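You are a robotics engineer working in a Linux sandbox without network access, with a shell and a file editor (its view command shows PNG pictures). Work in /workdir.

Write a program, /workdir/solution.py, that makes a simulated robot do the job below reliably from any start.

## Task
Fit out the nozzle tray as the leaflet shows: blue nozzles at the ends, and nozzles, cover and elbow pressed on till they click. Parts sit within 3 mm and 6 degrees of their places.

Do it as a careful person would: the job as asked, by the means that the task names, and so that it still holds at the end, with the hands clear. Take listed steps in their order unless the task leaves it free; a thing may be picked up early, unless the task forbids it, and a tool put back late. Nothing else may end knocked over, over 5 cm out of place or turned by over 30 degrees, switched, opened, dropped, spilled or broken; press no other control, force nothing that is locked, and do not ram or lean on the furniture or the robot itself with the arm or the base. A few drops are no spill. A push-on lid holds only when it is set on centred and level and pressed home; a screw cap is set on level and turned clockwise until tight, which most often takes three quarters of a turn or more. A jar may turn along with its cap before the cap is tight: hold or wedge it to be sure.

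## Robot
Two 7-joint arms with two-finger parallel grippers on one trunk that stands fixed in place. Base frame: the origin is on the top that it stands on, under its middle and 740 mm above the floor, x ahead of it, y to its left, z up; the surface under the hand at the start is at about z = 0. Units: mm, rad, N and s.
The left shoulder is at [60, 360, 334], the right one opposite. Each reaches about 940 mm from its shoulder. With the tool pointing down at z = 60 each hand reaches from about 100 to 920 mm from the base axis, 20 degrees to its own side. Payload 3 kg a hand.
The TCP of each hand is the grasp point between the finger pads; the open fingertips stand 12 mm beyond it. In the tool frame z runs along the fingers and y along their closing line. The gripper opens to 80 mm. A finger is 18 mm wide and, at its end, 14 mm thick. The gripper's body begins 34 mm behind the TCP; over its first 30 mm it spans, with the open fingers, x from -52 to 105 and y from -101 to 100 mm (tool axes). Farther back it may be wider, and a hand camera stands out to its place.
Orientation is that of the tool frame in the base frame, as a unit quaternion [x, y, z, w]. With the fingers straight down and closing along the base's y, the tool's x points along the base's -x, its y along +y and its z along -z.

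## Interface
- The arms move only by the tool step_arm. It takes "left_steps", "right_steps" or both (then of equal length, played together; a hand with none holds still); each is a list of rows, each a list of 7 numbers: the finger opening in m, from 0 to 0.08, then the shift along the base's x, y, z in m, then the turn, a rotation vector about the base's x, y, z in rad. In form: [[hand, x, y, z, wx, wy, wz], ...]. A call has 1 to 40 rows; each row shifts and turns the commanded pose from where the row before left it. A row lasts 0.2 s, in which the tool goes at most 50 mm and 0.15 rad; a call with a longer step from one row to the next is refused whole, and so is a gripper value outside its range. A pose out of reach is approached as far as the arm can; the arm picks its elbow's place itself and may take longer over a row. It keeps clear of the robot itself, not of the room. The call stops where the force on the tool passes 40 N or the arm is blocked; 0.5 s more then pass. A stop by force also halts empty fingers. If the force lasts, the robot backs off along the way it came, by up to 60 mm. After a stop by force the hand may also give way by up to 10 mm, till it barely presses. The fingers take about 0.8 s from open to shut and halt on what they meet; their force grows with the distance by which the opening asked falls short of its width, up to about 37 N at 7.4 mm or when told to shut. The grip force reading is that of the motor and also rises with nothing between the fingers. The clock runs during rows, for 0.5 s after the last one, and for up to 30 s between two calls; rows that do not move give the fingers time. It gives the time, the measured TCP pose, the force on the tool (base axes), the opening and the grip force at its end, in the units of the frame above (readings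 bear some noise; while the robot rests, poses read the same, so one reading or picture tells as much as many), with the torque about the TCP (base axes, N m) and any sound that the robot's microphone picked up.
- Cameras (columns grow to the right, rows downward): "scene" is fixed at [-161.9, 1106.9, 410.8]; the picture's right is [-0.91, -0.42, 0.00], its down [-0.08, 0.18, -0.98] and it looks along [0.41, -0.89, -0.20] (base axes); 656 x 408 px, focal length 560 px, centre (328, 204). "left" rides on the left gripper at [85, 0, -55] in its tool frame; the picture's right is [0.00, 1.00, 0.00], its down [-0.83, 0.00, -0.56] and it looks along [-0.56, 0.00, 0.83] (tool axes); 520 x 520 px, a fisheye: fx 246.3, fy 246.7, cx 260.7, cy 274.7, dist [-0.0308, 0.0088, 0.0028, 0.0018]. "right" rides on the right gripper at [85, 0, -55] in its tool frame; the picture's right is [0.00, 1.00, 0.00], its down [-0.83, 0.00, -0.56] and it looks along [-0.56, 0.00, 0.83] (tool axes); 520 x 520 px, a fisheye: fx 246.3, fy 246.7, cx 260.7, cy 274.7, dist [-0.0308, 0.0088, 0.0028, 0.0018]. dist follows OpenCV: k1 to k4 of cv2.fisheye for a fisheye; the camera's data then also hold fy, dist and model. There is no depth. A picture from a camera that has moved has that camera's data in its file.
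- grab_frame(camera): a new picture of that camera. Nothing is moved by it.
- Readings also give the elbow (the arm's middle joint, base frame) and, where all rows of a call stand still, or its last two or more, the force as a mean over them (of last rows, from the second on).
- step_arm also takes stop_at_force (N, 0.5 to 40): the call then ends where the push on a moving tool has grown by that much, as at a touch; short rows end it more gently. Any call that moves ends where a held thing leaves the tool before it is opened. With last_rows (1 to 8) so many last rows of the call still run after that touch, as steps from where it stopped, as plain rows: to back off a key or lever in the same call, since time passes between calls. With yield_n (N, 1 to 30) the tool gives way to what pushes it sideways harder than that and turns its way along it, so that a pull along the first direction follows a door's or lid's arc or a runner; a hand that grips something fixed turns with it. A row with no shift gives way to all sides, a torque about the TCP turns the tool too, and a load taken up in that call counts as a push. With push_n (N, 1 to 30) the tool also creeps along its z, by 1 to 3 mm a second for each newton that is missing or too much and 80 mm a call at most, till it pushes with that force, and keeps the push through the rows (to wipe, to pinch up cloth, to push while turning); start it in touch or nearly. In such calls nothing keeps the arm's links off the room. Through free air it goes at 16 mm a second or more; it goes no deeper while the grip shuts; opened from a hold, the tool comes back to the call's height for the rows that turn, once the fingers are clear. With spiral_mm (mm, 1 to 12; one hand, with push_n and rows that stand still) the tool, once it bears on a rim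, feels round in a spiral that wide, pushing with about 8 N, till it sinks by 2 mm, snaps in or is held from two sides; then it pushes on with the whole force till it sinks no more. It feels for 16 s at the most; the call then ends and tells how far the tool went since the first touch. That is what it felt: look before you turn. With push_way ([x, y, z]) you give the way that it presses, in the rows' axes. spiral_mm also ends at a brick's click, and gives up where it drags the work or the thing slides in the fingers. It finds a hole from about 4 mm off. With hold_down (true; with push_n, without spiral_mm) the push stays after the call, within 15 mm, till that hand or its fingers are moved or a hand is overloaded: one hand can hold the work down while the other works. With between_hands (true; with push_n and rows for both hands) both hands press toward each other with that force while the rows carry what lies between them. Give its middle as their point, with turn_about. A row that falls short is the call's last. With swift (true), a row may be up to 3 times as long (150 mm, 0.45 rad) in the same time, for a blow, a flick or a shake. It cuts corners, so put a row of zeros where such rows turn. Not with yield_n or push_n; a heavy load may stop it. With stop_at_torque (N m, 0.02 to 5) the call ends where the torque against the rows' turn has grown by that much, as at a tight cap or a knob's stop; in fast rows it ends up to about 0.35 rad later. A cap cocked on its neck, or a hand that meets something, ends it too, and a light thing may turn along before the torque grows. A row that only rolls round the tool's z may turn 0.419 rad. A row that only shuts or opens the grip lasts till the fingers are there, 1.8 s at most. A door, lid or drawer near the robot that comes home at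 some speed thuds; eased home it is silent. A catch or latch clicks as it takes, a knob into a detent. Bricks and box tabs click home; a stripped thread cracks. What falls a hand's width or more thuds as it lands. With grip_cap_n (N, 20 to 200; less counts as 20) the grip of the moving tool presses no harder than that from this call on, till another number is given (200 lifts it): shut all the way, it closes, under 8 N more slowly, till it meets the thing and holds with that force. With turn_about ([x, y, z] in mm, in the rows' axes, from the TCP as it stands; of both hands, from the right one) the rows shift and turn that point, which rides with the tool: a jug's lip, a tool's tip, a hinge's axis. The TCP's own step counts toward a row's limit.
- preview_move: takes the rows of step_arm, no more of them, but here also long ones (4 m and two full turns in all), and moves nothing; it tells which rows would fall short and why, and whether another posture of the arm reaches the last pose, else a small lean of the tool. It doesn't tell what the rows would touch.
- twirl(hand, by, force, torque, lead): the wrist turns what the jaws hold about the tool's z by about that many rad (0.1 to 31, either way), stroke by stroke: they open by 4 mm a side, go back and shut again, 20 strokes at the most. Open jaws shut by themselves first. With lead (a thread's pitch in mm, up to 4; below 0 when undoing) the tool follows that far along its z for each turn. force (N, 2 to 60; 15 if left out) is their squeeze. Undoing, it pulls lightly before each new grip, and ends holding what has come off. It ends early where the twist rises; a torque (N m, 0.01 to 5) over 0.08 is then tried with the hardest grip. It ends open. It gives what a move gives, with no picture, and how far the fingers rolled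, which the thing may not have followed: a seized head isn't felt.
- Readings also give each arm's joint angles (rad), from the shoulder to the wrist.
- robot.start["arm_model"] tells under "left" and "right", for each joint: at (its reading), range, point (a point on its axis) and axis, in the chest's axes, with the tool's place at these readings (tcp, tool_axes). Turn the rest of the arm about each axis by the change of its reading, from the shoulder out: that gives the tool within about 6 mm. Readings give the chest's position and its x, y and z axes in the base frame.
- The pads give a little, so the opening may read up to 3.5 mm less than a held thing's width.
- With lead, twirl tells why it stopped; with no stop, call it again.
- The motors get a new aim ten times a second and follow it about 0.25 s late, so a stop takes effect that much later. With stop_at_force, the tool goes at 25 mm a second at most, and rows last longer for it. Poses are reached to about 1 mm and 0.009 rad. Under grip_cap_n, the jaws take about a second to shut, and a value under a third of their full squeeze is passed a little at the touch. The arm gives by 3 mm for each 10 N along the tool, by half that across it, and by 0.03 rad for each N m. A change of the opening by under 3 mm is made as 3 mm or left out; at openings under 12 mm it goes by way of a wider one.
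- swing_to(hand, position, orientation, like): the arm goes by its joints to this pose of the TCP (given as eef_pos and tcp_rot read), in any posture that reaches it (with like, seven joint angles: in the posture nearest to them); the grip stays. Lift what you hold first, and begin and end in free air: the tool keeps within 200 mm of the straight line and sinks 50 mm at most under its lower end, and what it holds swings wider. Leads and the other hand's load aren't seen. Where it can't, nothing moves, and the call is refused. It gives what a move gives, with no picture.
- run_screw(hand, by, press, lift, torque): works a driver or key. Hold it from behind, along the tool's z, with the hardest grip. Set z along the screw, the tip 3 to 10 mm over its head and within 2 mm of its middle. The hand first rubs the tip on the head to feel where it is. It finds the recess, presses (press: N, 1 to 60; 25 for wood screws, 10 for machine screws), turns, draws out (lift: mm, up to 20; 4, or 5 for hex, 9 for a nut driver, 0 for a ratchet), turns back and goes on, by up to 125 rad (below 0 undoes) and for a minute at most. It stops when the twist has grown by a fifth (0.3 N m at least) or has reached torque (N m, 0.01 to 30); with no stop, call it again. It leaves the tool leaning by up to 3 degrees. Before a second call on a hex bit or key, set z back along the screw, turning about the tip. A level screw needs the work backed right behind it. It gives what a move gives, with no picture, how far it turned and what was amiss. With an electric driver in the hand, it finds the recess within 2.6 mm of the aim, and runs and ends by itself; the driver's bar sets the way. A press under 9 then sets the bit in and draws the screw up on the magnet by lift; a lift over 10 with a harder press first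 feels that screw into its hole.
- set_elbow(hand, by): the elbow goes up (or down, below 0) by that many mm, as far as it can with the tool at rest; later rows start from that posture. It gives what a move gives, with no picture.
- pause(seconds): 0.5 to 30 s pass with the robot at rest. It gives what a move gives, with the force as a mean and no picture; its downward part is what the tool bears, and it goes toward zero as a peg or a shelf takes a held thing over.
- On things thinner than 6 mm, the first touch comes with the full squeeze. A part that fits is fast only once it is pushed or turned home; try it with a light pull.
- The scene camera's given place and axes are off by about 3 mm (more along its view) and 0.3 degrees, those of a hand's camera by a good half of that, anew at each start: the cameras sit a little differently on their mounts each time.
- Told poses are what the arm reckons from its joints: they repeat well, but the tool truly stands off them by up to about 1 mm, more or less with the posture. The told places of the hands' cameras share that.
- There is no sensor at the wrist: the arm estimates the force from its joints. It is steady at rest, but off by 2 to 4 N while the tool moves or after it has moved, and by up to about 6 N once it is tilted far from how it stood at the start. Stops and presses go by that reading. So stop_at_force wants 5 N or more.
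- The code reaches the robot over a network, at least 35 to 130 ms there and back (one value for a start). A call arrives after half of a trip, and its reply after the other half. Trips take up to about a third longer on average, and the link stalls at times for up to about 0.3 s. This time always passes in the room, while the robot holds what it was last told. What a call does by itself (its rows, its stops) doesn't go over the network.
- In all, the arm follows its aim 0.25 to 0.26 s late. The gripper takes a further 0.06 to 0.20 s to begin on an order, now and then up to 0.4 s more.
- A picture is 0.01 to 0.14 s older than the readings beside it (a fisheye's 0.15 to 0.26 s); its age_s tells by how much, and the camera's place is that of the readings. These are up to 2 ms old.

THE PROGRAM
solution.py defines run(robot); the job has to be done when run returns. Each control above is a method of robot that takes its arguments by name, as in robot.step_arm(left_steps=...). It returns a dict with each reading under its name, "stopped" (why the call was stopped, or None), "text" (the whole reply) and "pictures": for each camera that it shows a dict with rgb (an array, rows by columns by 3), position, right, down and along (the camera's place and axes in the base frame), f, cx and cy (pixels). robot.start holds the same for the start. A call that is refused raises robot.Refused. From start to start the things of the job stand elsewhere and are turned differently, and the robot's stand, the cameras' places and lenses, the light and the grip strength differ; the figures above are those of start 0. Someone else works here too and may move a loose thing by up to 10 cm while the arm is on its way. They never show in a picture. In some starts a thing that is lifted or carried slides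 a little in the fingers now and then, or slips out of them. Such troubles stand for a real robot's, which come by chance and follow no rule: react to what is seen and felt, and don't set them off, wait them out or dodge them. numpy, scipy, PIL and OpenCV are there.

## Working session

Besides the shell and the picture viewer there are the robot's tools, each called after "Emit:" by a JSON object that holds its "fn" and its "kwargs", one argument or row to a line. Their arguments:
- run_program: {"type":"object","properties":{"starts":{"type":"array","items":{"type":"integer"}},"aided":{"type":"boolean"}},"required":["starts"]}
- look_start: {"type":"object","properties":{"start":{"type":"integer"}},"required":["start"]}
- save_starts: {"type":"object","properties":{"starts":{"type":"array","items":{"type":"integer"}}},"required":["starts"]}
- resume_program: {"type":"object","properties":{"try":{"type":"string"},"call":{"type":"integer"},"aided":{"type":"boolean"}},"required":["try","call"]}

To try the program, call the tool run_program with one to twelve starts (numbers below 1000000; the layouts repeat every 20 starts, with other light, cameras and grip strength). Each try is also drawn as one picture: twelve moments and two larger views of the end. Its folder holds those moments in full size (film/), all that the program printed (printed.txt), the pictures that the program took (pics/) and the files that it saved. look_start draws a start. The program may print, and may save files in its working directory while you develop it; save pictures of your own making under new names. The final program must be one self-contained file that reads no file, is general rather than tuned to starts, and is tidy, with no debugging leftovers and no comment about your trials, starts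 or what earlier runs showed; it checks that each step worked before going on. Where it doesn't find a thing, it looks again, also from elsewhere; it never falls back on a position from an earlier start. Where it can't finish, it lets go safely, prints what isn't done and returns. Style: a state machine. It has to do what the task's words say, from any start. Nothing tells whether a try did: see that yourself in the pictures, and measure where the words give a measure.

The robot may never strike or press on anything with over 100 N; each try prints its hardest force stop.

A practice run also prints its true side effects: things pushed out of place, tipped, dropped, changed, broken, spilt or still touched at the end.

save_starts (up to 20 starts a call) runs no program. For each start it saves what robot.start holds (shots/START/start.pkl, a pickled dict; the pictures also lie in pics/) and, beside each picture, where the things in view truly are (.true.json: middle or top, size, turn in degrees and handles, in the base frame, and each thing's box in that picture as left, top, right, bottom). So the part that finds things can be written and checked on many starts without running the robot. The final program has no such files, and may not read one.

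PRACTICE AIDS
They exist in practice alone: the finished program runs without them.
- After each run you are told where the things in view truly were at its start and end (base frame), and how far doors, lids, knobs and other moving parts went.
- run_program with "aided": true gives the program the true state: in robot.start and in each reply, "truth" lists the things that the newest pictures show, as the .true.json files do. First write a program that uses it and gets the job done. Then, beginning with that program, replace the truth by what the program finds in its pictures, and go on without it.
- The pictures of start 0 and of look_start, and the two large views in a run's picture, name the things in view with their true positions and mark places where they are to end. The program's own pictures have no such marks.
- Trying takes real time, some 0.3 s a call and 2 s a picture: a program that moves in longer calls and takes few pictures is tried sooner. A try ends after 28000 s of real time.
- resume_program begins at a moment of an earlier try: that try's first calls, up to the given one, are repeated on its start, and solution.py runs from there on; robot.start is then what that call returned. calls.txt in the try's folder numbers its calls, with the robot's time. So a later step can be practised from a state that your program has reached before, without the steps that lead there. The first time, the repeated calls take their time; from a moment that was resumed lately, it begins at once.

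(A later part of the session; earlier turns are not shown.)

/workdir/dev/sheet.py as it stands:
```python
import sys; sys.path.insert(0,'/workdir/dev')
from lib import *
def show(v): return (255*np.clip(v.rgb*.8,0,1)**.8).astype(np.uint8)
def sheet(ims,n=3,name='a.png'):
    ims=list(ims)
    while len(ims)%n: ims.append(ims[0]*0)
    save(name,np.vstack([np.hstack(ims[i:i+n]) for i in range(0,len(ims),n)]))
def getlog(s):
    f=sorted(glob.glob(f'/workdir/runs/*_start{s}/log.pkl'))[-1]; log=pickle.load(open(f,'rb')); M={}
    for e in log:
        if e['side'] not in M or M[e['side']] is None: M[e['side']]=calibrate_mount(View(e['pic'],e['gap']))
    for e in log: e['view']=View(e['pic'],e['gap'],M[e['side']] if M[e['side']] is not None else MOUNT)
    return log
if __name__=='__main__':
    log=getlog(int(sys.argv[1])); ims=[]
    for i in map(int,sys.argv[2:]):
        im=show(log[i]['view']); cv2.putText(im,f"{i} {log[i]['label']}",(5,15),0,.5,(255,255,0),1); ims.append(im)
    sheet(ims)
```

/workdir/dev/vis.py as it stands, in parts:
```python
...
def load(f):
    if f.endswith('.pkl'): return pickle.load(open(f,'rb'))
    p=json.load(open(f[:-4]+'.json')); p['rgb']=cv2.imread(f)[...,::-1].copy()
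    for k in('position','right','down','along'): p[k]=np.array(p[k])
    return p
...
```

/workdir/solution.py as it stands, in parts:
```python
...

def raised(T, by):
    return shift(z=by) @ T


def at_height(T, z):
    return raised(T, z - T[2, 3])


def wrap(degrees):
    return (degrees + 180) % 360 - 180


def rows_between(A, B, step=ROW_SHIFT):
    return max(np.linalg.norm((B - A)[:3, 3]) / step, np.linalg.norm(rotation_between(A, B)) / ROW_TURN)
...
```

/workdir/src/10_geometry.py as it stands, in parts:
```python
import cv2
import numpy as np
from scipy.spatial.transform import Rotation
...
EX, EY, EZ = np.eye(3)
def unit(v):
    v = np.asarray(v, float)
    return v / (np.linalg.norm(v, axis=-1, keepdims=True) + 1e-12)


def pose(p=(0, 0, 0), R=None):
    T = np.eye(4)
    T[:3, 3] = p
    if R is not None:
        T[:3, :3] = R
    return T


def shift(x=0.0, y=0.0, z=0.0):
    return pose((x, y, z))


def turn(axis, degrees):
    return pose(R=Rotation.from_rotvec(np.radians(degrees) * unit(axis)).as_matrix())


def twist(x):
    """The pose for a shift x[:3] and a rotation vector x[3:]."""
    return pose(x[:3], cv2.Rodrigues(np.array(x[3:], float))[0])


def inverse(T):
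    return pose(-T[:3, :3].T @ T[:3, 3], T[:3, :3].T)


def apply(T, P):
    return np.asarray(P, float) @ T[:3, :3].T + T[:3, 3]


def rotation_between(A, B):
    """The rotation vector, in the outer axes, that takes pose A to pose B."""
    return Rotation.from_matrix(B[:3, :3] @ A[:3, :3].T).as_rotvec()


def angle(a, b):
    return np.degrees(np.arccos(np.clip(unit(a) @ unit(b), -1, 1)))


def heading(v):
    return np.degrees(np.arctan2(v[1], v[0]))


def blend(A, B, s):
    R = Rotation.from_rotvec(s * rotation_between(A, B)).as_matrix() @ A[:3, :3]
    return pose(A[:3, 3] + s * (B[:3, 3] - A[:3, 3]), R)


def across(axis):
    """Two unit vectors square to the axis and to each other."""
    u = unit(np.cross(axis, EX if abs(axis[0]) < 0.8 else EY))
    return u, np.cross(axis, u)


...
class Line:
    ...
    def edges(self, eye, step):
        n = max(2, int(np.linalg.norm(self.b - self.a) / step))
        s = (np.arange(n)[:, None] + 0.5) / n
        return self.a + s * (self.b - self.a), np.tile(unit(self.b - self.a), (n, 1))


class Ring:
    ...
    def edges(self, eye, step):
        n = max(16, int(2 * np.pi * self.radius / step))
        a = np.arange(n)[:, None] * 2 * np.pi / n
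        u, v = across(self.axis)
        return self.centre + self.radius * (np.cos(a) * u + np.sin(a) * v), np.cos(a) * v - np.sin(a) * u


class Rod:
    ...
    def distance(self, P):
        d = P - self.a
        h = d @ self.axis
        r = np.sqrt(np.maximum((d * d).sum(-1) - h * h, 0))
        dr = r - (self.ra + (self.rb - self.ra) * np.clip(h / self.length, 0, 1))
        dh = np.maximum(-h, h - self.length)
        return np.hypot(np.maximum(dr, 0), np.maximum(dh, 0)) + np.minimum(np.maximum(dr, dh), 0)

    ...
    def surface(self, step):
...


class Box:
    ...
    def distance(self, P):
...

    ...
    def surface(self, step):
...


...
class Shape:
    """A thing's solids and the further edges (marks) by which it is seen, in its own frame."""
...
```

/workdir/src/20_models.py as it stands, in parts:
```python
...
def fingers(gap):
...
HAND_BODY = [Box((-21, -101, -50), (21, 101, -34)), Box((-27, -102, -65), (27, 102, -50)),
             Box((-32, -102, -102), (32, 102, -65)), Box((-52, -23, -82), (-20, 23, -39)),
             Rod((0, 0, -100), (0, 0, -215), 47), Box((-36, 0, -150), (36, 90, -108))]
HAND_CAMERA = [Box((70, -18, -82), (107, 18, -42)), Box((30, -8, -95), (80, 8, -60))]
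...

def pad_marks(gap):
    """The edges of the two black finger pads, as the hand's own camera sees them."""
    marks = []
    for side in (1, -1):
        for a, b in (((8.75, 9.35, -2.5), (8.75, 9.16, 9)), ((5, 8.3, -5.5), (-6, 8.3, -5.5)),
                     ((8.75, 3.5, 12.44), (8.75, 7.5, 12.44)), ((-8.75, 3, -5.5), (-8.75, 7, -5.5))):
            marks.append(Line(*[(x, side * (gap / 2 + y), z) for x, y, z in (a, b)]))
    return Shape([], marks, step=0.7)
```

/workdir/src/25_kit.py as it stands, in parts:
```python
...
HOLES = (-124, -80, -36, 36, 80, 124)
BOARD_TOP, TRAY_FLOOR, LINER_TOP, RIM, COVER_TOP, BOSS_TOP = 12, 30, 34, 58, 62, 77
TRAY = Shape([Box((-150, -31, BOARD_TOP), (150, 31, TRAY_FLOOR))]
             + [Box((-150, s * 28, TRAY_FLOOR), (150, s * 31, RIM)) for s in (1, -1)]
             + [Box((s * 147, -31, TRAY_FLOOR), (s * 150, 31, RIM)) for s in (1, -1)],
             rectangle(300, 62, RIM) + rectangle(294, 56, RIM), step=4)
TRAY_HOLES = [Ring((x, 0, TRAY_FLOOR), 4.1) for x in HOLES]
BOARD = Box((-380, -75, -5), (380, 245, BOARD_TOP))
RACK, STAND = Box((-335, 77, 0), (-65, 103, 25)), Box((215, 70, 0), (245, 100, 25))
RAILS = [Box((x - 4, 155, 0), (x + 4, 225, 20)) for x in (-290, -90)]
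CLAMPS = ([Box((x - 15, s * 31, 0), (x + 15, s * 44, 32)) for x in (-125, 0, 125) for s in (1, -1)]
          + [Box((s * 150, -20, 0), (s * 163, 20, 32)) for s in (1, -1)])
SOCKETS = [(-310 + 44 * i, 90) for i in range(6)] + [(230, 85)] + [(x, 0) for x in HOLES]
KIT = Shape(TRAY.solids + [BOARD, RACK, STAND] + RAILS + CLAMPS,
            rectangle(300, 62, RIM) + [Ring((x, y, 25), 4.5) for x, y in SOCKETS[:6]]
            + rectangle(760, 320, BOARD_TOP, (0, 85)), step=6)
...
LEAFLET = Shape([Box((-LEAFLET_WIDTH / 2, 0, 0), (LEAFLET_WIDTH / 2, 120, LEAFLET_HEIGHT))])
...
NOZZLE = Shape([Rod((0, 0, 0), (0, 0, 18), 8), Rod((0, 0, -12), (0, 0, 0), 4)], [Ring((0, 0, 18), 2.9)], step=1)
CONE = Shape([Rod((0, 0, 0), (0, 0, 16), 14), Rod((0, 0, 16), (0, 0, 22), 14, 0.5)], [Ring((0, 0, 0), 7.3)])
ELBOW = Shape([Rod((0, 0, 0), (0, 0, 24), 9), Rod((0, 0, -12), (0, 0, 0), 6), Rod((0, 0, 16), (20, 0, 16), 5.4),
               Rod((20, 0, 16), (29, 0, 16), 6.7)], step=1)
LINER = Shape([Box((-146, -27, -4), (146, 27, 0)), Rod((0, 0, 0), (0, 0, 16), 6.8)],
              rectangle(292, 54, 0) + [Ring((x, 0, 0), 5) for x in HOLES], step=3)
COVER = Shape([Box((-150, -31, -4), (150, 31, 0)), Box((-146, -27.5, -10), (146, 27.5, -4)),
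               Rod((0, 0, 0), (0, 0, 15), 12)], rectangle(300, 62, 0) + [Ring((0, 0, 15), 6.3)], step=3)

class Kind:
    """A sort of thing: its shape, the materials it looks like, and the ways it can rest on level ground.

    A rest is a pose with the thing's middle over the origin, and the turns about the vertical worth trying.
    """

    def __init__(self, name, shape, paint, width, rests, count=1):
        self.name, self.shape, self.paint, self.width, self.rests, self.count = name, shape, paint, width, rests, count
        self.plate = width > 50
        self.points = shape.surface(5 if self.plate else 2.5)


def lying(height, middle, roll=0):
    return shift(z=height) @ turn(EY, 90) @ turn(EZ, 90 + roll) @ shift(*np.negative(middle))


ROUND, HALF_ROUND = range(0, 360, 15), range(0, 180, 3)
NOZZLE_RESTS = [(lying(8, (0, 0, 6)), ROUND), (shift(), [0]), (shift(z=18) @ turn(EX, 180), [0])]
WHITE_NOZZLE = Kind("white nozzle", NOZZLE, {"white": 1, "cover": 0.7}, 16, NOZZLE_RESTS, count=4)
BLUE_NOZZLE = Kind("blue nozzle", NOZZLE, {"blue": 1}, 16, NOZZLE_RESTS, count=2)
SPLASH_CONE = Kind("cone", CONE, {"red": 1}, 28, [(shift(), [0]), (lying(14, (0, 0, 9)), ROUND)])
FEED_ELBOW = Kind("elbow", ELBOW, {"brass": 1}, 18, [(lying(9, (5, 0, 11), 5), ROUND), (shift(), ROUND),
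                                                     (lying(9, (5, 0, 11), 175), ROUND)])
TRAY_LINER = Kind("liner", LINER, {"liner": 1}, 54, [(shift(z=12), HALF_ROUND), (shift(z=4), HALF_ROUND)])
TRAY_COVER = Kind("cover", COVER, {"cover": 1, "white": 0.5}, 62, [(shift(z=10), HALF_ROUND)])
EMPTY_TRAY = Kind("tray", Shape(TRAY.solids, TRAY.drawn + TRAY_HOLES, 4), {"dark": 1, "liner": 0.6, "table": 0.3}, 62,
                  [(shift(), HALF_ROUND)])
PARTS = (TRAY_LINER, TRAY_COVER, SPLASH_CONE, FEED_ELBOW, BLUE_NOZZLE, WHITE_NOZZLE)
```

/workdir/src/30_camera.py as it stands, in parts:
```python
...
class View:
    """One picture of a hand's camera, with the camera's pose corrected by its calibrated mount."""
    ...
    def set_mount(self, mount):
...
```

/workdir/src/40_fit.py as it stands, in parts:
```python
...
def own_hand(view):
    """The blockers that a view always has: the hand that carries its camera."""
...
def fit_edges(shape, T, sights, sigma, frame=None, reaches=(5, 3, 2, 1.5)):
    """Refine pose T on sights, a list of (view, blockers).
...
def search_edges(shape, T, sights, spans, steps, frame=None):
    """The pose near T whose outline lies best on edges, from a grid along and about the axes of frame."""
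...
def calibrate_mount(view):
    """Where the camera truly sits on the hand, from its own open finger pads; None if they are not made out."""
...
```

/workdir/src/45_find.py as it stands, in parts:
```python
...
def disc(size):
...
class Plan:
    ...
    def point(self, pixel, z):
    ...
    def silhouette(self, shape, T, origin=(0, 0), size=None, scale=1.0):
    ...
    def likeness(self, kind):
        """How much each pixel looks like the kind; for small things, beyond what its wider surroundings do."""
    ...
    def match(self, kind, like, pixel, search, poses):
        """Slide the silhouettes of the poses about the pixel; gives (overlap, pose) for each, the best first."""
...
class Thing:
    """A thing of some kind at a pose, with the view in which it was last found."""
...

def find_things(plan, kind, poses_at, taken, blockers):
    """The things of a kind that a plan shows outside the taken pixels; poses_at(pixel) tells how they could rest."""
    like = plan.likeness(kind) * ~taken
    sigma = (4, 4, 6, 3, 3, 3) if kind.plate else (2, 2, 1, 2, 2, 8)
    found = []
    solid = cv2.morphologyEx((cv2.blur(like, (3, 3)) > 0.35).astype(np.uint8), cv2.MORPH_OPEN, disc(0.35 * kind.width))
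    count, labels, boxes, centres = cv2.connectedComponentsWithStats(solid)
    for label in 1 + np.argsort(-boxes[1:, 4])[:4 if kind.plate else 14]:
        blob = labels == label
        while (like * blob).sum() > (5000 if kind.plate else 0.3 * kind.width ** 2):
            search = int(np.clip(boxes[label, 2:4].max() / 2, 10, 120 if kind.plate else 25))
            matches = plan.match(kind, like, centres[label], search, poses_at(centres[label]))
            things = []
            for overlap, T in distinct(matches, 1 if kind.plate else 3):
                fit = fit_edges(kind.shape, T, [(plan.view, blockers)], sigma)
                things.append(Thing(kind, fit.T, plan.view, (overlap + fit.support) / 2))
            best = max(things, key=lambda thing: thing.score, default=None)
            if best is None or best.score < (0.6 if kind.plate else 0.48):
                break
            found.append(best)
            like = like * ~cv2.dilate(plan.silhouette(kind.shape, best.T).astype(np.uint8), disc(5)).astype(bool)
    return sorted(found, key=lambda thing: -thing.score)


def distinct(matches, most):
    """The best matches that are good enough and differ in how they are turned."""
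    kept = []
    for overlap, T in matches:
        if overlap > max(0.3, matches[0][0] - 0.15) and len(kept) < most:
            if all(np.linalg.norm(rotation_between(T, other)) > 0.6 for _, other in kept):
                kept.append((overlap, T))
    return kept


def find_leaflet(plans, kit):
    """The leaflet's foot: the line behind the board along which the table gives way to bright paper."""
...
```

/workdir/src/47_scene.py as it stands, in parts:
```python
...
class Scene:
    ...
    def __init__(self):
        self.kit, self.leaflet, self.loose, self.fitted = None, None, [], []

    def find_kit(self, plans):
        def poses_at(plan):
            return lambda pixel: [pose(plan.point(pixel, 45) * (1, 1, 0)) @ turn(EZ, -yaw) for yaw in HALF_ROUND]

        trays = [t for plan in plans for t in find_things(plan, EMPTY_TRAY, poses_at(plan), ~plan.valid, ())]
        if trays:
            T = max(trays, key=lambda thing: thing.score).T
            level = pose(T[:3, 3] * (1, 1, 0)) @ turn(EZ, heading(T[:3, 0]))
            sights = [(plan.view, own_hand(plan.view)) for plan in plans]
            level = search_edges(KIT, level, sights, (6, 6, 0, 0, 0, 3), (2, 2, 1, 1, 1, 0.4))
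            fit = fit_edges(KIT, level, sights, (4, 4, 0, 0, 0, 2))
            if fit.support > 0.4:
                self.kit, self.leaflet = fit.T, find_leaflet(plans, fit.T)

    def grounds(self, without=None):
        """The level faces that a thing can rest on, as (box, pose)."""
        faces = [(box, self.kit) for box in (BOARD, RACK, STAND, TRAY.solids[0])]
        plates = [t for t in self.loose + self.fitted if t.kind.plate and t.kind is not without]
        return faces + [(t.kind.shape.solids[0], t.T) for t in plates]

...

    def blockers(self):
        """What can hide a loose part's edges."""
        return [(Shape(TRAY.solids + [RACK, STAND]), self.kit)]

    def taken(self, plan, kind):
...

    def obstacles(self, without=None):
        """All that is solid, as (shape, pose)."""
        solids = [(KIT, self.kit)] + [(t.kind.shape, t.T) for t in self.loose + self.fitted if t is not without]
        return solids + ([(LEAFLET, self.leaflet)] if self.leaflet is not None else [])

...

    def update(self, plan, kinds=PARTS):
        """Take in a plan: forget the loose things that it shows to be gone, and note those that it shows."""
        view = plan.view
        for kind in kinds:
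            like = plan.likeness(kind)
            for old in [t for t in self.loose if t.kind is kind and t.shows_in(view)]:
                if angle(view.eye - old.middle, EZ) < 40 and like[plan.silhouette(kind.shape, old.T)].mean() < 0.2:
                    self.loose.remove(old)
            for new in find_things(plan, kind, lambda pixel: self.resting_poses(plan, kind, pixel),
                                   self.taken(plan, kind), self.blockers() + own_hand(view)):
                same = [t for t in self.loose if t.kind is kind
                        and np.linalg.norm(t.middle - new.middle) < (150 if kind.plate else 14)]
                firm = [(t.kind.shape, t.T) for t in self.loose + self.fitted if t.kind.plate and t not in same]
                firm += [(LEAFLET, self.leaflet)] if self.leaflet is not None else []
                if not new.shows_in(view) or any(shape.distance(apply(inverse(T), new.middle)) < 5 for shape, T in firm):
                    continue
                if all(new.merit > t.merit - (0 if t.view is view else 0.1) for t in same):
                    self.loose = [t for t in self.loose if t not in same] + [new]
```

```bash
cd /workdir; python - <<'E'
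import re
s=open('src/47_scene.py').read()
a=s.index("    def find_kit"); b=s.index("    def grounds")
new='''    def find_kit(self, plans):
        """Take the dark tray's silhouette as a first guess, then fit the edges of the whole kit to all the plans."""
        guesses = []
        for plan in plans:
            like = plan.likeness(EMPTY_TRAY)
            for pixel, search, _ in blobs(like, EMPTY_TRAY):
                poses = [pose(plan.point(pixel, 45) * (1, 1, 0)) @ turn(EZ, -yaw) for yaw in HALF_ROUND]
                guesses.append(plan.match(EMPTY_TRAY, like, pixel, search, poses)[0])
        sights = [(plan.view, own_hand(plan.view)) for plan in plans]
        for _, T in sorted(guesses, key=lambda guess: -guess[0])[:4]:
            T = search_edges(KIT, T, sights, (9, 9, 0, 0, 0, 4), (1.5, 1.5, 1, 1, 1, 0.4))
            fit = fit_edges(KIT, T, sights, (4, 4, 0, 0, 0, 2))
            if fit.support > 0.5:
                self.kit, self.leaflet = fit.T, find_leaflet(plans, fit.T)
                return

'''
open('src/47_scene.py','w').write(s[:a]+new+s[b:])
s=open('src/45_find.py').read()
a=s.index("def find_things"); b=s.index("def distinct")
new='''def blobs(like, kind):
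    """The largest patches that look like the kind: their middle pixel, how far to search from it, and their mask."""
    solid = cv2.morphologyEx((cv2.blur(like, (3, 3)) > 0.35).astype(np.uint8), cv2.MORPH_OPEN, disc(0.35 * kind.width))
    _, labels, boxes, centres = cv2.connectedComponentsWithStats(solid)
    for label in 1 + np.argsort(-boxes[1:, 4])[:4 if kind.plate else 14]:
        search = int(np.clip(boxes[label, 2:4].max() / 2, 10, 120 if kind.plate else 25))
        if boxes[label, 4] > kind.least_area:
            yield centres[label], search, labels == label


def find_things(plan, kind, poses_at, taken, blockers):
    """The things of a kind that a plan shows outside the taken pixels; poses_at(pixel) tells how they could rest."""
    like = plan.likeness(kind) * ~taken
    sigma = (4, 4, 6, 3, 3, 3) if kind.plate else (2, 2, 1, 2, 2, 8)
    found = []
    for pixel, search, blob in blobs(like, kind):
        while (like * blob).sum() > kind.least_area:
            things = []
            for overlap, T in distinct(plan.match(kind, like, pixel, search, poses_at(pixel)), 1 if kind.plate else 3):
                fit = fit_edges(kind.shape, T, [(plan.view, blockers)], sigma)
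                things.append(Thing(kind, fit.T, plan.view, (overlap + fit.support) / 2))
            best = max(things, key=lambda thing: thing.score, default=None)
            if best is None or best.score < (0.6 if kind.plate else 0.48):
                break
            found.append(best)
            like = like * ~cv2.dilate(plan.silhouette(kind.shape, best.T).astype(np.uint8), disc(5)).astype(bool)
    return sorted(found, key=lambda thing: -thing.score)


'''
open('src/45_find.py','w').write(s[:a]+new+s[b:])
s=open('src/25_kit.py').read()
s=s.replace("""        self.plate = width > 50
""","""        self.plate = width > 50
        self.least_area = 5000 if self.plate else 0.3 * width ** 2
""")
open('src/25_kit.py','w').write(s)
E
cd dev; time python tfind.py 21 27 22 23 28 33 36 29
```

```text
21 kit [ 250.1 -110. ] -90.0 leaflet [-94.   0.] 0.0 time 1.3 3.4 15.2
  survey li 0.87; co 0.67; wh 0.80; wh 0.73; bl 0.84; wh 0.87; wh 0.80; bl 0.87; co 0.90; el 0.74
  near 14s li 0.93; co 0.91; wh 0.76; wh 0.69; bl 0.80; wh 0.88; wh 0.82; bl 0.82; co 0.87; el 0.73
27 kit [ 252.1 -111. ] -89.7 leaflet [-94.  -3.] -0.2 time 1.2 2.7 12.5
  survey li 0.87; BAD co 0.67 [-0.4  2.2  3.2] tilt 89; wh 0.67; wh 0.85; bl 0.73; wh 0.88; wh 0.72; bl 0.85; co 0.90; el 0.79; FALSE white nozzle [212.  23.  20.] 0.52
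  near 11s li 0.92; co 0.93; wh 0.67; wh 0.83; bl 0.85; wh 0.79; wh 0.76; bl 0.90; co 0.90; el 0.74; FALSE white nozzle [212.  23.  20.] 0.52
22 kit [ 249.  -110.1] -90.1 leaflet [-95.  -1.] 0.4 time 1.2 2.9 14.2
  survey li 0.89; co 0.91; wh 0.82; wh 0.87; bl 0.79; wh 0.81; wh 0.80; bl 0.70; co 0.88; el 0.78; FALSE white nozzle [211.  23.  20.] 0.62; FALSE white nozzle [ 454. -293.   30.] 0.49
  near 14s li 0.92; co 0.89; wh 0.75; wh 0.91; BAD bl 0.87 [-0.6  0.3 10.9] tilt 177; wh 0.80; wh 0.86; bl 0.87; co 0.89; el 0.81; FALSE white nozzle [211.  23.  20.] 0.62; FALSE white nozzle [ 454. -293.   30.] 0.49
23 kit [ 249.9 -111. ] -89.8 leaflet [-95.  -1.] 0.2 time 1.0 2.8 12.8
  survey li 0.91; co 0.92; wh 0.89; wh 0.78; bl 0.77; wh 0.77; wh 0.89; BAD bl 0.88 [ 0.3 -0.9 11.7] tilt 176; co 0.90; el 0.76
  near 13s li 0.94; co 0.92; wh 0.76; wh 0.85; bl 0.77; wh 0.85; wh 0.89; bl 0.82; co 0.89; el 0.78
28 kit [ 248.8 -109.7] -90.0 leaflet [-96.  -5.] 0.5 time 1.0 2.8 14.4
  survey li 0.86; BAD co 0.66 [-4.3  0.4  2.9] tilt 91; wh 0.71; wh 0.83; bl 0.77; wh 0.85; wh 0.88; bl 0.72; co 0.90; BAD el 0.71 [-0.6  6.7  0.2] tilt 90
  near 14s li 0.93; co 0.92; wh 0.83; wh 0.85; BAD bl 0.88 [-0.8  0.  11.8] tilt 176; wh 0.81; wh 0.90; bl 0.77; co 0.86; el 0.73
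33 kit [ 248.7 -209.1] -90.0 leaflet [-95.  -7.] -0.0 time 1.0 3.2 14.5
  survey li 0.92; co 0.91; wh 0.69; wh 0.77; BAD bl 0.85 [-0.6  0.8 11.8] tilt 178; wh 0.86; wh 0.76; bl 0.71; co 0.88; el 0.70; FALSE white nozzle [ 502. -364.    8.] 0.51
  near 13s li 0.94; co 0.93; wh 0.89; wh 0.82; bl 0.83; wh 0.92; wh 0.80; bl 0.79; co 0.85; el 0.72
36 kit [ 251.  -209.9] -89.8 leaflet [-94.  -4.] 0.2 time 1.1 3.2 14.6
  survey li 0.92; co 0.96; wh 0.79; wh 0.88; bl 0.81; wh 0.87; wh 0.84; bl 0.78; co 0.90; el 0.78; FALSE white nozzle [352. 172.   8.] 0.50
  near 14s li 0.92; co 0.94; wh 0.70; wh 0.85; bl 0.86; wh 0.81; wh 0.85; BAD bl 0.86 [ 0.6 -0.5 11.2] tilt 175; co 0.88; el 0.77
29 kit [248. -10.] -90.0 leaflet [-95.   1.] 0.5 time 1.1 3.2 13.8
  survey li 0.88; co 0.91; wh 0.78; wh 0.91; bl 0.86; wh 0.78; wh 0.68; bl 0.76; co 0.90; el 0.77; FALSE white nozzle [528. 126.   7.] 0.50
  near 14s li 0.92; co 0.92; wh 0.72; wh 0.80; bl 0.85; wh 0.88; wh 0.85; BAD bl 0.85 [-0.3  0.5 10.9] tilt 178; co 0.85; el 0.79; FALSE white nozzle [528. 126.   7.] 0.50
real	4m15.135s
user	4m15.592s
sys	0m0.915s
```

```bash
cd /workdir; cat lay.py; python - <<'E'
import json,glob
for s in range(20):
    T=[]
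    for f in glob.glob(f'shots/{s}/pics/*.true.json'):
        d=json.load(open(f)); d=d if isinstance(d,list) else d.get('things',d)
        for t in d:
            if not any(t['name']==u['name'] and abs(t['centre'][1]-u['centre'][1])<3 and abs(t['centre'][0]-u['centre'][0])<3 for u in T): T.append(t)
    o=[]
    for t in T:
        n=t['name']; c=[round(x) for x in t['centre']]
        if 'drip' in n:
            if t['tilt']>10: o.append(f"{n[0]}{c}".replace(' ',''))
        elif any(k in n for k in('cone','elbow','cover')): o.append(f"{n.split()[1][:3]}{c}t{t['tilt']:.0f}".replace(' ',''))
    print(s,' '.join(o))
print(T[0])
E
cat dev/base.py; tail -30 runs/010_start0/printed.txt | cut -c1-250
```

```text
import json,glob,pickle
for s in range(20):
    T={}
    for c in ['scene','right','left']:
        for t in json.load(open(f'shots/{s}/pics/000_{c}.true.json'))['things']:
            T[(t['name'],tuple(t['centre']))]=t
    d=pickle.load(open(f'shots/{s}/start.pkl','rb'))
    print('--',s,d['left_eef_pos'],d['right_eef_pos'],d['pictures']['scene']['position'],d['chest position'])
    for k in sorted(T):
        t=T[k]; print('   ',t['name'],t['centre'],t['size'],t['yaw'],t['tilt'],t['foot_top_z'],{a:b for a,b in t.items() if a not in('name','centre','size','yaw','tilt','foot_top_z','box')})
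0 con[332,-154,23]t0 w[351,245,20] w[312,99,20] b[371,178,20] w[360,-76,20] b[385,-7,20] cov[440,-300,25]t0 elb[331,-387,20]t90
1 con[509,-21,14]t89 w[355,237,20] w[311,107,20] b[378,186,20] w[388,-19,20] b[366,34,20] cov[440,-300,25]t0 elb[371,-398,20]t90
2 con[328,-245,23]t0 w[310,205,20] w[379,16,20] w[338,-94,20] b[375,-34,20] cov[440,-300,25]t0 elb[335,-350,31]t0
3 con[330,-259,23]t0 w[367,232,20] w[367,69,20] cov[468,-248,25]t0 elb[390,-420,20]t90
4 con[344,-275,23]t0 w[318,254,20] w[370,121,20] w[385,89,20] w[331,-63,20] cov[442,-246,25]t0 elb[373,-333,20]t90
5 con[375,-191,23]t0 b[311,153,20] w[377,56,20] w[366,-45,20] b[381,-5,20] cov[440,-300,25]t0 elb[362,-434,20]t90
6 con[347,-31,23]t0 w[375,290,20] w[318,212,20] w[391,171,20] w[376,99,20] cov[440,-200,25]t0 elb[348,-272,20]t90
7 con[381,-78,23]t0 w[270,377,8] w[310,133,20] b[385,167,20] w[386,40,20] w[364,-22,20] b[364,10,20] cov[464,-300,25]t0 elb[326,-376,20]t90
8 con[383,-116,23]t0 w[386,304,8] w[381,115,20] b[380,44,20] cov[440,-300,25]t0 elb[368,-325,20]t90
9 con[381,-1,23]t0 w[363,277,20] b[370,243,20] w[373,92,20] cov[440,-200,25]t0 elb[365,-262,20]t90
10 con[350,-168,23]t0 w[370,236,20] w[384,130,20] b[309,174,20] w[362,56,20] w[347,-92,20] b[375,-4,20] cov[440,-300,25]t0 elb[374,-339,20]t90
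11 con[325,-142,23]t0 w[334,240,20] b[315,185,20] w[343,-89,20] b[336,-61,20] cov[440,-300,25]t0 elb[371,-404,20]t90
12 con[326,-263,23]t0 b[369,171,20] w[365,67,20] w[380,-2,20] cov[440,-300,25]t0 elb[337,-445,20]t90
13 con[386,-234,23]t0 w[389,133,20] w[379,27,20] w[351,-189,20] b[375,-52,20] cov[469,-339,25]t0 elb[355,-470,20]t90
14 con[334,-192,23]t0 w[367,291,20] w[387,238,20] b[311,276,20] w[353,22,20] b[360,47,20] cov[440,-200,25]t0 elb[368,-310,20]t90
15 con[340,-123,23]t0 w[355,238,20] w[380,115,20] b[378,162,20] w[327,-79,20] cov[440,-300,25]t0 elb[335,-350,31]t0
16 con[330,-410,23]t0 w[340,154,20] w[315,60,20] b[369,97,20] w[377,-31,20] w[381,-107,20] cov[440,-400,25]t0 elb[348,-489,20]t90
17 con[345,-78,23]t0 w[358,252,20] b[382,182,20] w[372,43,20] w[381,-7,20] cov[440,-300,25]t0 elb[322,-405,20]t90
18 con[350,-269,23]t0 w[360,235,20] w[311,101,20] b[383,177,20] w[391,72,20] w[389,10,20] cov[417,-243,25]t0 elb[336,-373,20]t90
19 con[332,-193,23]t0 w[347,240,20] b[374,137,20] w[388,76,20] w[359,-79,20] b[380,28,20] cov[440,-300,25]t0 elb[384,-352,20]t90
{'name': 'tray liner', 'centre': [440.0, 80.0, 30.0], 'size': [292.0, 54.0, 20.0], 'yaw': -90.0, 'tilt': 0, 'foot_top_z': [20.0, 40.0], 'box': [234, 232, 318, 274]}
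import numpy as np, cv2, pickle
from scipy.spatial.transform import Rotation as Rot
DOWN=np.array([[-1.,0,0],[0,1,0],[0,0,-1]])
def rx(a): return Rot.from_euler('x',a,degrees=True).as_matrix()
def ry(a): return Rot.from_euler('y',a,degrees=True).as_matrix()
def rz(a): return Rot.from_euler('z',a,degrees=True).as_matrix()
VERB=0
CAM=np.array([85.,0,-55])
class Arm:
    def __init__(s,robot,side):
        s.r=robot; s.side=side; s.last=robot.start
        s.p=np.array(robot.start[side+'_eef_pos'],float); s.R=Rot.from_quat(robot.start[side+'_tcp_rot']).as_matrix(); s.g=robot.start[side+'_finger_gap']
    def meas(s):
        return np.array(s.last[s.side+'_eef_pos'],float),Rot.from_quat(s.last[s.side+'_tcp_rot']).as_matrix()
    def go(s,p=None,R=None,g=None,v=45,w=0.14,**kw):
        p=s.p if p is None else np.array(p,float); R=s.R if R is None else R
        if g is not None: s.g=g
        d=p-s.p; rv=Rot.from_matrix(R@s.R.T).as_rotvec()
        n=max(1,int(np.ceil(max(np.linalg.norm(d)/v,np.linalg.norm(rv)/w))))
        rows=[[min(s.g,80)/1000,*(d/n/1000),*(rv/n)]]*n
        while rows:
            s.last=s.r.step_arm(**{s.side+'_steps':rows[:40]},**kw); rows=rows[40:]
            if s.last['stopped']: print('STOP',s.last['stopped']); break
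        s.p,s.R=p,R
        mp,mR=s.meas()
        if VERB: print(s.side,'go',p.round(1),'err',(mp-p).round(1),np.degrees(Rot.from_matrix(mR@R.T).as_rotvec()).round(2),'F',s.last[s.side+'_ft_force'],'gap',s.last[s.side+'_finger_gap'],'q',s.last[s.side+'_joint angles'],'t',s.last['time_s'])
        if s.last['stopped']: s.p,s.R=mp,mR
        return s.last
    def cam_to(s,c,R): return s.go(np.array(c)-R@CAM,R)
    def shot(s,name):
        r=s.r.grab_frame(camera=s.side); pic=r['pictures'][s.side]
        pic=dict(pic); pic['tcp']=s.meas()
        pickle.dump(pic,open(name+'.pkl','wb')); return pic
  t 152.2 [326.7, -367.6, 26.6] [0.808, 0.589, 0.0, 0.001] F [0.9, 0.0, 0.0] gap 10.5  None
[[-0.   -1.    0.  ]
 [-0.71  0.    0.71]
 [-0.71  0.   -0.71]]
  t 161.1 [389.8, -50.0, 125.0] [-0.651, 0.657, 0.271, 0.269] F [1.4, -2.8, 1.4] gap 10.5  None
[-1.216, -0.372, 1.871, 2.621, 1.852, 0.915, -2.44] [86.1, -204.0, 619.9]
[[-1.    0.    0.  ]
 [ 0.    0.71 -0.71]
 [ 0.   -0.71 -0.71]] [2.22044605e-16 7.07106781e-01 7.07106781e-01]
  t 163.8 [390.1, -1.6, 164.9] [0.0, 0.924, -0.383, 0.0] F [-0.8, 0.6, -1.3] gap 34.3  None
[0.993, 0.073, -0.227, 2.536, 1.7, 0.555, -0.773] [132.1, 282.9, 643.0]
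  t 165.7 [390.1, -22.3, 143.1] [0.0, 0.924, -0.383, 0.0] F [-0.9, 0.5, -1.6] gap 34.3  None
  t 166.9 [390.2, -22.2, 143.2] [0.0, 0.924, -0.383, 0.0] F [0.0, 0.6, -0.7] gap 17.0  None
  t 166.9 [389.4, -49.7, 124.9] [-0.65, 0.656, 0.271, 0.269] F [0.9, -3.0, 0.3] gap 10.5  None
  t 179.7 [250.2, -109.3, 113.0] [0.705, 0.709, -0.001, 0.0] F [-1.6, -0.7, 1.3] gap 17.0  None
  t 180.5 [250.1, -109.5, 111.5] [0.705, 0.709, -0.001, 0.0] F [-0.9, -0.3, 0.2] gap 17.0  None
  t 181.2 [250.2, -109.7, 109.7] [0.705, 0.709, -0.001, 0.0] F [-1.9, -1.4, -0.1] gap 17.0  None
  t 182.0 [250.3, -109.7, 108.5] [0.705, 0.709, -0.001, 0.0] F [-1.6, -1.1, -0.6] gap 17.0  None
  t 182.8 [250.3, -110.2, 108.0] [0.705, 0.709, 0.0, 0.001] F [-0.7, -0.9, 1.8] gap 17.0  None
  t 183.5 [250.2, -109.7, 105.4] [0.705, 0.709, -0.001, 0.0] F [-0.6, -0.5, 0.2] gap 17.0  None
  t 184.3 [250.4, -110.0, 104.0] [0.705, 0.709, -0.001, 0.0] F [-2.9, -0.8, 0.5] gap 17.0  None
  t 185.1 [250.1, -110.2, 102.6] [0.705, 0.709, 0.0, 0.001] F [-1.8, -0.9, 0.7] gap 17.0  None
  t 185.8 [250.1, -110.3, 101.1] [0.705, 0.709, 0.0, 0.001] F [-1.6, -0.6, 0.8] gap 17.0  None
  t 186.6 [250.3, -110.2, 99.8] [0.705, 0.709, 0.0, 0.001] F [-1.8, 0.0, 1.4] gap 17.0  None
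  t 187.3 [250.4, -110.4, 99.7] [0.705, 0.709, 0.0, 0.0] F [-2.2, 0.6, 4.8] gap 17.0  None
  t 188.1 [250.4, -110.5, 99.6] [0.705, 0.709, 0.0, 0.001] F [-1.8, -0.1, 6.8] gap 17.0  None
  t 188.9 [250.4, -110.6, 99.6] [0.705, 0.709, -0.001, 0.001] F [-2.1, 0.4, 9.3] gap 17.0  None
  t 189.6 [250.6, -111.1, 99.3] [0.705, 0.709, -0.001, 0.001] F [-2.9, 2.4, 14.2] gap 17.0  None
  t 190.4 [250.7, -111.2, 99.3] [0.705, 0.71, -0.002, 0.002] F [-3.6, 3.7, 16.6] gap 17.0  None
  t 191.2 [250.7, -111.0, 98.3] [0.705, 0.71, -0.002, 0.002] F [-4.2, 5.8, 19.8] gap 17.0  snap
```

```bash
cd /workdir; python - <<'E'
s=open('src/10_geometry.py').read()
s=s.replace("import cv2\n","from collections import namedtuple\nfrom functools import lru_cache\n\nimport cv2\n")
s=s.replace('''def across(axis):''','''def raised(T, by):
    return shift(z=by) @ T


def at_height(T, z):
    return raised(T, z - T[2, 3])


def wrap(degrees):
    return (degrees + 180) % 360 - 180


def across(axis):''')
open('src/10_geometry.py','w').write(s)

s=open('src/20_models.py').read()
s=s.replace('''def pad_marks''','''@lru_cache(None)
def hand_points(gap):
    return np.vstack([Shape(fingers(gap)).surface(3.5), Shape(HAND_BODY + HAND_CAMERA).surface(14)])


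def pointing_down(p, yaw):
    """The tool upright at p; at yaw 0 its camera is on the robot's side."""
    return pose(p) @ turn(EZ, yaw) @ turn(EY, 180)


def pad_marks''')
open('src/20_models.py','w').write(s)

s=open('src/25_kit.py').read()
s=s.replace('''KIT = Shape(TRAY.solids + [BOARD, RACK, STAND] + RAILS + CLAMPS,
''','''FIXTURES = Shape(TRAY.solids + [RACK, STAND] + RAILS + CLAMPS)
KIT = Shape(FIXTURES.solids + [BOARD],
''')
a=s.index("class Kind:")
s=s[:a]+'''class Kind:
    """A sort of thing.

    paint: the materials it looks like.
    rests: the ways it can rest on level ground, each a pose with the turns about the vertical worth trying.
    turns: the turns about its own axis that leave it the same.
    top, sides: where on its axis it is gripped from its top and from its side, each with its width there.
    """

    def __init__(self, name, shape, paint, width, rests, turns, top=None, sides=()):
        self.name, self.shape, self.paint, self.width, self.rests = name, shape, paint, width, rests
        self.turns, self.top, self.sides = turns, top, sides
        self.plate = width > 50
        self.least_area = 5000 if self.plate else 0.3 * width ** 2
        self.points = shape.surface(5 if self.plate else 2.5)

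    def top_grips(self, lean=0):
        """The tool's poses, in the thing's frame, in which it is held for fitting."""
        return [pointing_down((0, 0, self.top[0]), yaw + 90 * self.plate) @ turn(EY, lean) for yaw in (0, 180)]


def lying(height, middle, roll=0):
    return shift(z=height) @ turn(EY, 90) @ turn(EZ, 90 + roll) @ shift(*np.negative(middle))


ROUND, HALF_ROUND = range(0, 360, 15), range(0, 180, 3)
WHITE_NOZZLE, BLUE_NOZZLE = (
    Kind(name, NOZZLE, paint, 16, [(lying(8, (0, 0, 6)), ROUND), (shift(), [0])], ROUND, (19, 16), [(-12, 8), (-3, 16)])
    for name, paint in (("white nozzle", {"white": 1, "cover": 0.7}), ("blue nozzle", {"blue": 1})))
SPLASH_CONE = Kind("cone", CONE, {"red": 1}, 28, [(shift(), [0]), (lying(14, (0, 0, 9)), ROUND)], ROUND,
                   (20.5, 28), [(0, 28), (4, 28), (8, 28), (12, 28)])
FEED_ELBOW = Kind("elbow", ELBOW, {"brass": 1}, 18,
                  [(lying(9, (5, 0, 11), 5), ROUND), (lying(9, (5, 0, 11), 175), ROUND), (shift(), ROUND)], [0],
                  (22, 18), [(-11.5, 12), (-2, 18)])
TRAY_LINER = Kind("liner", LINER, {"liner": 1}, 54, [(shift(z=12), HALF_ROUND), (shift(z=4), HALF_ROUND)], [0, 180],
                  (16, 13.6))
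TRAY_COVER = Kind("cover", COVER, {"cover": 1, "white": 0.5}, 62, [(shift(z=10), HALF_ROUND)], [0, 180], (16, 24))
EMPTY_TRAY = Kind("tray", Shape(TRAY.solids, TRAY.drawn + TRAY_HOLES, 4), {"dark": 1, "liner": 0.6, "table": 0.3}, 62,
                  [(shift(), HALF_ROUND)], [0, 180])
PARTS = (TRAY_LINER, TRAY_COVER, SPLASH_CONE, FEED_ELBOW, BLUE_NOZZLE, WHITE_NOZZLE)

# The leaflet's steps: the part, what it goes on, its seat there, how deep it goes in, and whether it clicks.
Step = namedtuple("Step", "kind base seat depth clicks")
STEPS = ([Step(TRAY_LINER, EMPTY_TRAY, shift(z=LINER_TOP), RIM - TRAY_FLOOR, False)]
         + [Step(WHITE_NOZZLE, TRAY_LINER, shift(x), 12, True) for x in HOLES[1:-1]]
         + [Step(BLUE_NOZZLE, TRAY_LINER, shift(x), 12, True) for x in (HOLES[0], HOLES[-1])]
         + [Step(SPLASH_CONE, TRAY_LINER, shift(), 16, False),
            Step(TRAY_COVER, EMPTY_TRAY, shift(z=COVER_TOP), 6, True),
            Step(FEED_ELBOW, TRAY_COVER, shift(z=BOSS_TOP - COVER_TOP), 12, True)])
'''
open('src/25_kit.py','w').write(s)

s=open('src/47_scene.py').read()
s=s.replace('''        self.kit, self.leaflet, self.loose, self.fitted = None, None, [], []
''','''        self.kit, self.leaflet, self.tray, self.loose, self.fitted = None, None, None, [], []
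''')
s=s.replace('''self.kit, self.leaflet = fit.T, find_leaflet(plans, fit.T)
''','''self.kit, self.leaflet, self.tray = fit.T, find_leaflet(plans, fit.T), Thing(EMPTY_TRAY, fit.T)
''')
a=s.index("    def obstacles"); b=s.index("    def update")
s=s[:a]+'''    def base(self, step):
        return next(t for t in [self.tray] + self.fitted if t.kind is step.base)

    def seat(self, step):
        return self.base(step).T @ step.seat

    def spacing(self, P, without=None):
        """How far each point is from all that stands on the board and the table."""
        solids = [(FIXTURES, self.kit)] + [(t.kind.shape, t.T) for t in self.loose + self.fitted if t is not without]
        solids += [(LEAFLET, self.leaflet)] if self.leaflet is not None else []
        return np.min([shape.distance(apply(inverse(T), P)) for shape, T in solids], axis=0)

    def room(self, tool, gap):
        """How near the hand comes to anything; its height over the ground counts 2 mm more."""
        P = apply(tool, hand_points(round(gap)))
        lifted = P + 2 * EZ
        return min(self.spacing(P).min(), lifted[:, 2].min(), BOARD.distance(apply(inverse(self.kit), lifted)).min())

'''+s[b:]
s=s.replace('''    def blockers(self):
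        """What can hide a loose part's edges."""
        return [(Shape(TRAY.solids + [RACK, STAND]), self.kit)]
''','''    def blockers(self, without=None):
        """What can hide a thing's edges."""
        things = [(t.kind.shape, t.T) for t in [self.tray] + self.fitted if t is not without]
        return things + [(Shape([RACK, STAND]), self.kit)]
''')
s=s.replace('''                firm += [(LEAFLET, self.leaflet)] if self.leaflet is not None else []
''','''                firm += [(FIXTURES, self.kit)] + ([(LEAFLET, self.leaflet)] if self.leaflet is not None else [])
''').replace("new.middle)) < 5 for","new.middle)) < 3 for")
open('src/47_scene.py','w').write(s)
E
cat > src/50_arm.py <<'E'

# ---------------------------------------------------------------- the arms

ROW_SHIFT, ROW_TURN = 45.0, 0.14
REACH = (262, 778)
ROLL_SPAN = 156
TRAVEL_HEIGHT = 122.0


class Trouble(Exception):
    """A step did not go as planned."""


def rows_between(A, B, step=ROW_SHIFT):
    return max(np.linalg.norm((B - A)[:3, 3]) / step, np.linalg.norm(rotation_between(A, B)) / ROW_TURN)


def lean_of(T):
    """The rotation vector by which the tool leans out of the upright."""
    return unit(np.cross(-EZ, T[:3, 2])) * np.radians(angle(-EZ, T[:3, 2]))


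def yaw_of(T):
    return heading(-Rotation.from_rotvec(-lean_of(T)).apply(T[:3, 0]))


def upright(T):
    return pointing_down(T[:3, 3], yaw_of(T))


class Arm:
    """One arm with its gripper and camera. Poses are kept in the frame in which its camera's place is told."""

    def __init__(self, robot, side, readings):
        self.robot, self.side, self.readings = robot, side, readings
        self.sign = 1 if side == "left" else -1
        self.shoulder = np.array([60.0, self.sign * 360.0, 334.0])
        self.home = pointing_down((330, self.sign * 600, 300), 0)
        self.opening, self.mount, self.biases, self.unreached = 80.0, None, [], []
        self.aim = self.take(robot.start).tool

    @property
    def gap(self):
        return self.readings[self.side + "_finger_gap"]

    @property
    def measured(self):
        return pose(self.readings[self.side + "_eef_pos"] + np.median(self.biases[-5:], axis=0),
                    Rotation.from_quat(self.readings[self.side + "_tcp_rot"]).as_matrix())

    def take(self, reply):
        view = View(reply["pictures"][self.side], self.gap)
        if self.mount is None and self.gap > 70:
            self.mount = calibrate_mount(view)
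        if self.mount is not None:
            view.set_mount(self.mount)
        self.biases.append(view.tool[:3, 3] - self.readings[self.side + "_eef_pos"])
        return view

    def look(self):
        return self.take(self.robot.grab_frame(camera=self.side))

    def polar(self, T):
        """A pose as azimuth, radius, height, roll and lean about the shoulder, where the roll has no jump."""
        d = T[:3, 3] - self.shoulder
        return np.r_[heading(d), np.hypot(*d[:2]), T[2, 3], wrap(yaw_of(T) - heading(d) + 45 * self.sign), lean_of(T)[:2]]

    def from_polar(self, q):
        azimuth, radius, z, roll = q[:4]
        p = self.shoulder + radius * turn(EZ, azimuth)[:3, 0]
        return twist([p[0], p[1], z, q[4], q[5], 0]) @ pointing_down((0, 0, 0), roll + azimuth - 45 * self.sign)

    def strain(self, T):
        """0 where the pose is easily reached, growing toward the arm's limits, and infinite beyond them."""
        radius = np.hypot(*(apply(T, (0, 0, -200)) - self.shoulder)[:2])
        roll = abs(self.polar(T)[3])
        if not REACH[0] <= radius <= REACH[1] or roll > ROLL_SPAN or any(rows_between(T, U, 15) < 2 for U in self.unreached):
            return np.inf
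        return roll / 400 + max(0, roll - 125) / 15 + max(0, REACH[0] + 25 - radius, radius - REACH[1] + 30) / 15

    def reaches(self, T):
        return self.strain(T) < np.inf

    def follow(self, path, opening=None, **options):
        """Run through the poses, one a row. A stop or a row that falls short ends it and is told in the reply."""
        self.opening = self.opening if opening is None else opening
        for first in range(0, len(path), 40):
            poses = [self.aim] + path[first:first + 40]
            rows = [[self.opening / 1000, *(B[:3, 3] - A[:3, 3]) / 1000, *rotation_between(A, B)]
                    for A, B in zip(poses, poses[1:])]
            reply = self.robot.step_arm(**{self.side + "_steps": np.array(rows).tolist()}, **options)
            self.readings.update(reply)
            self.aim = poses[-1]
            reply["halted"] = reply["stopped"] or ("out of reach" if "out of reach" in reply["text"] else None)
            if reply["halted"] == "out of reach":
                self.unreached.append(path[-1])
            if reply["halted"] and "row's line" in reply["halted"]:
                way = unit(poses[-1][:3, 3] - poses[0][:3, 3])
                self.aim = pose(way * (way @ (self.measured - poses[-1])[:3, 3])) @ poses[-1]
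            elif reply["halted"] or "push_n" in options:
                self.aim = self.measured
            if reply["halted"]:
                break
        return reply

    def line(self, goal, step=ROW_SHIFT, start=None):
        start = self.aim if start is None else start
        n = int(np.ceil(rows_between(start, goal, step) - 1e-6))
        return [blend(start, goal, (i + 1) / n) for i in range(n)]

    def sweep(self, start, goal):
        """A straight way that keeps off the shoulder, with the wrist rolling the way its joint allows."""
        a, b = self.polar(start), self.polar(goal)

        def at(s):
            q, d = a + s * (b - a), blend(start, goal, s)[:3, 3] - self.shoulder
            return self.from_polar([heading(d), max(np.hypot(*d[:2]), min(q[1], REACH[0] + 15)), *q[2:]])

        fine = [at(s) for s in np.linspace(0, 1, 17)]
        n = int(np.ceil(16.3 * max(rows_between(A, B) for A, B in zip(fine, fine[1:])) + 0.01))
        return [at((i + 1) / n) for i in range(n)]

    def go(self, path, opening=None):
        """Follow a path through free air and come to rest at its end."""
        halted = self.follow(path + (path[-1:] or [self.aim]), opening)["halted"]
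        if halted:
            raise Trouble(f"the {self.side} arm was halted: {halted}")

    def move(self, goal, opening=None, step=ROW_SHIFT):
        self.go(self.line(goal, step), opening)

    def travel(self, goal, opening=None, limit=np.inf):
        """Rise, draw back behind the limit in x, swing round the shoulder, and come forward and down on the goal."""
        high = [at_height(T, max(T[2, 3], TRAVEL_HEIGHT)) for T in (self.aim, goal)]
        back = [shift(min(0, limit + 0.5 * (T[2, 3] - TRAVEL_HEIGHT) - T[0, 3])) @ T for T in high]
        self.go(self.line(high[0]) + self.line(back[0], start=high[0]) + self.sweep(*back)
                + self.line(high[1], start=back[1]) + self.line(goal, start=high[1]), opening)

    def feel(self, goal, force=8, step=2):
        """Go slowly toward the goal and stop at a touch; tells how far short of it the tool is."""
        halted = self.follow(self.line(goal, step) + [goal], stop_at_force=force)["halted"]
        if halted == "out of reach":
            raise Trouble(f"the {self.side} arm falls short")
        return np.linalg.norm((self.measured - goal)[:3, 3]) if halted else 0.0

    def push(self, depth):
        """Lean straight down against the arm's own spring by that depth, then ease off; tells whether it clicked."""
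        start = self.aim
        goal = raised(start, -depth)
        reply = self.follow(self.line(goal, 1.5) + [goal])
        eased = self.follow([at_height(start, self.measured[2, 3])])
        return any(r.get("heard") for r in (reply, eased))

    def grip(self, opening):
        self.follow([self.aim], opening)
        return self.gap
E
grep -rh "heard\|STOP" runs/*/printed.txt | cut -c1-300 | sort | uniq | head -20
```

```text
  t 65.4 [249.5, -75.7, 49.1] [0.707, 0.708, 0.003, 0.002] F [-2.9, 1.4, 16.5] gap 15.3 36.8 stop None ['heard: snap'] ['heard']
STOP stopped in row 2 (left hand): the force on the tool changed by as much as was asked; the commanded pose now lies on the row's line, as far along as the tool got
STOP stopped in row 3 (left hand): the force on the tool passed its limit at 49 N (the readings are from after the stop); the commanded pose is now the measured one
STOP stopped in row 4 (left hand): the force on the tool changed by as much as was asked; the commanded pose now lies on the row's line, as far along as the tool got
STOP stopped in row 7 (left hand): the force on the tool changed by as much as was asked; the commanded pose now lies on the row's line, as far along as the tool got
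```

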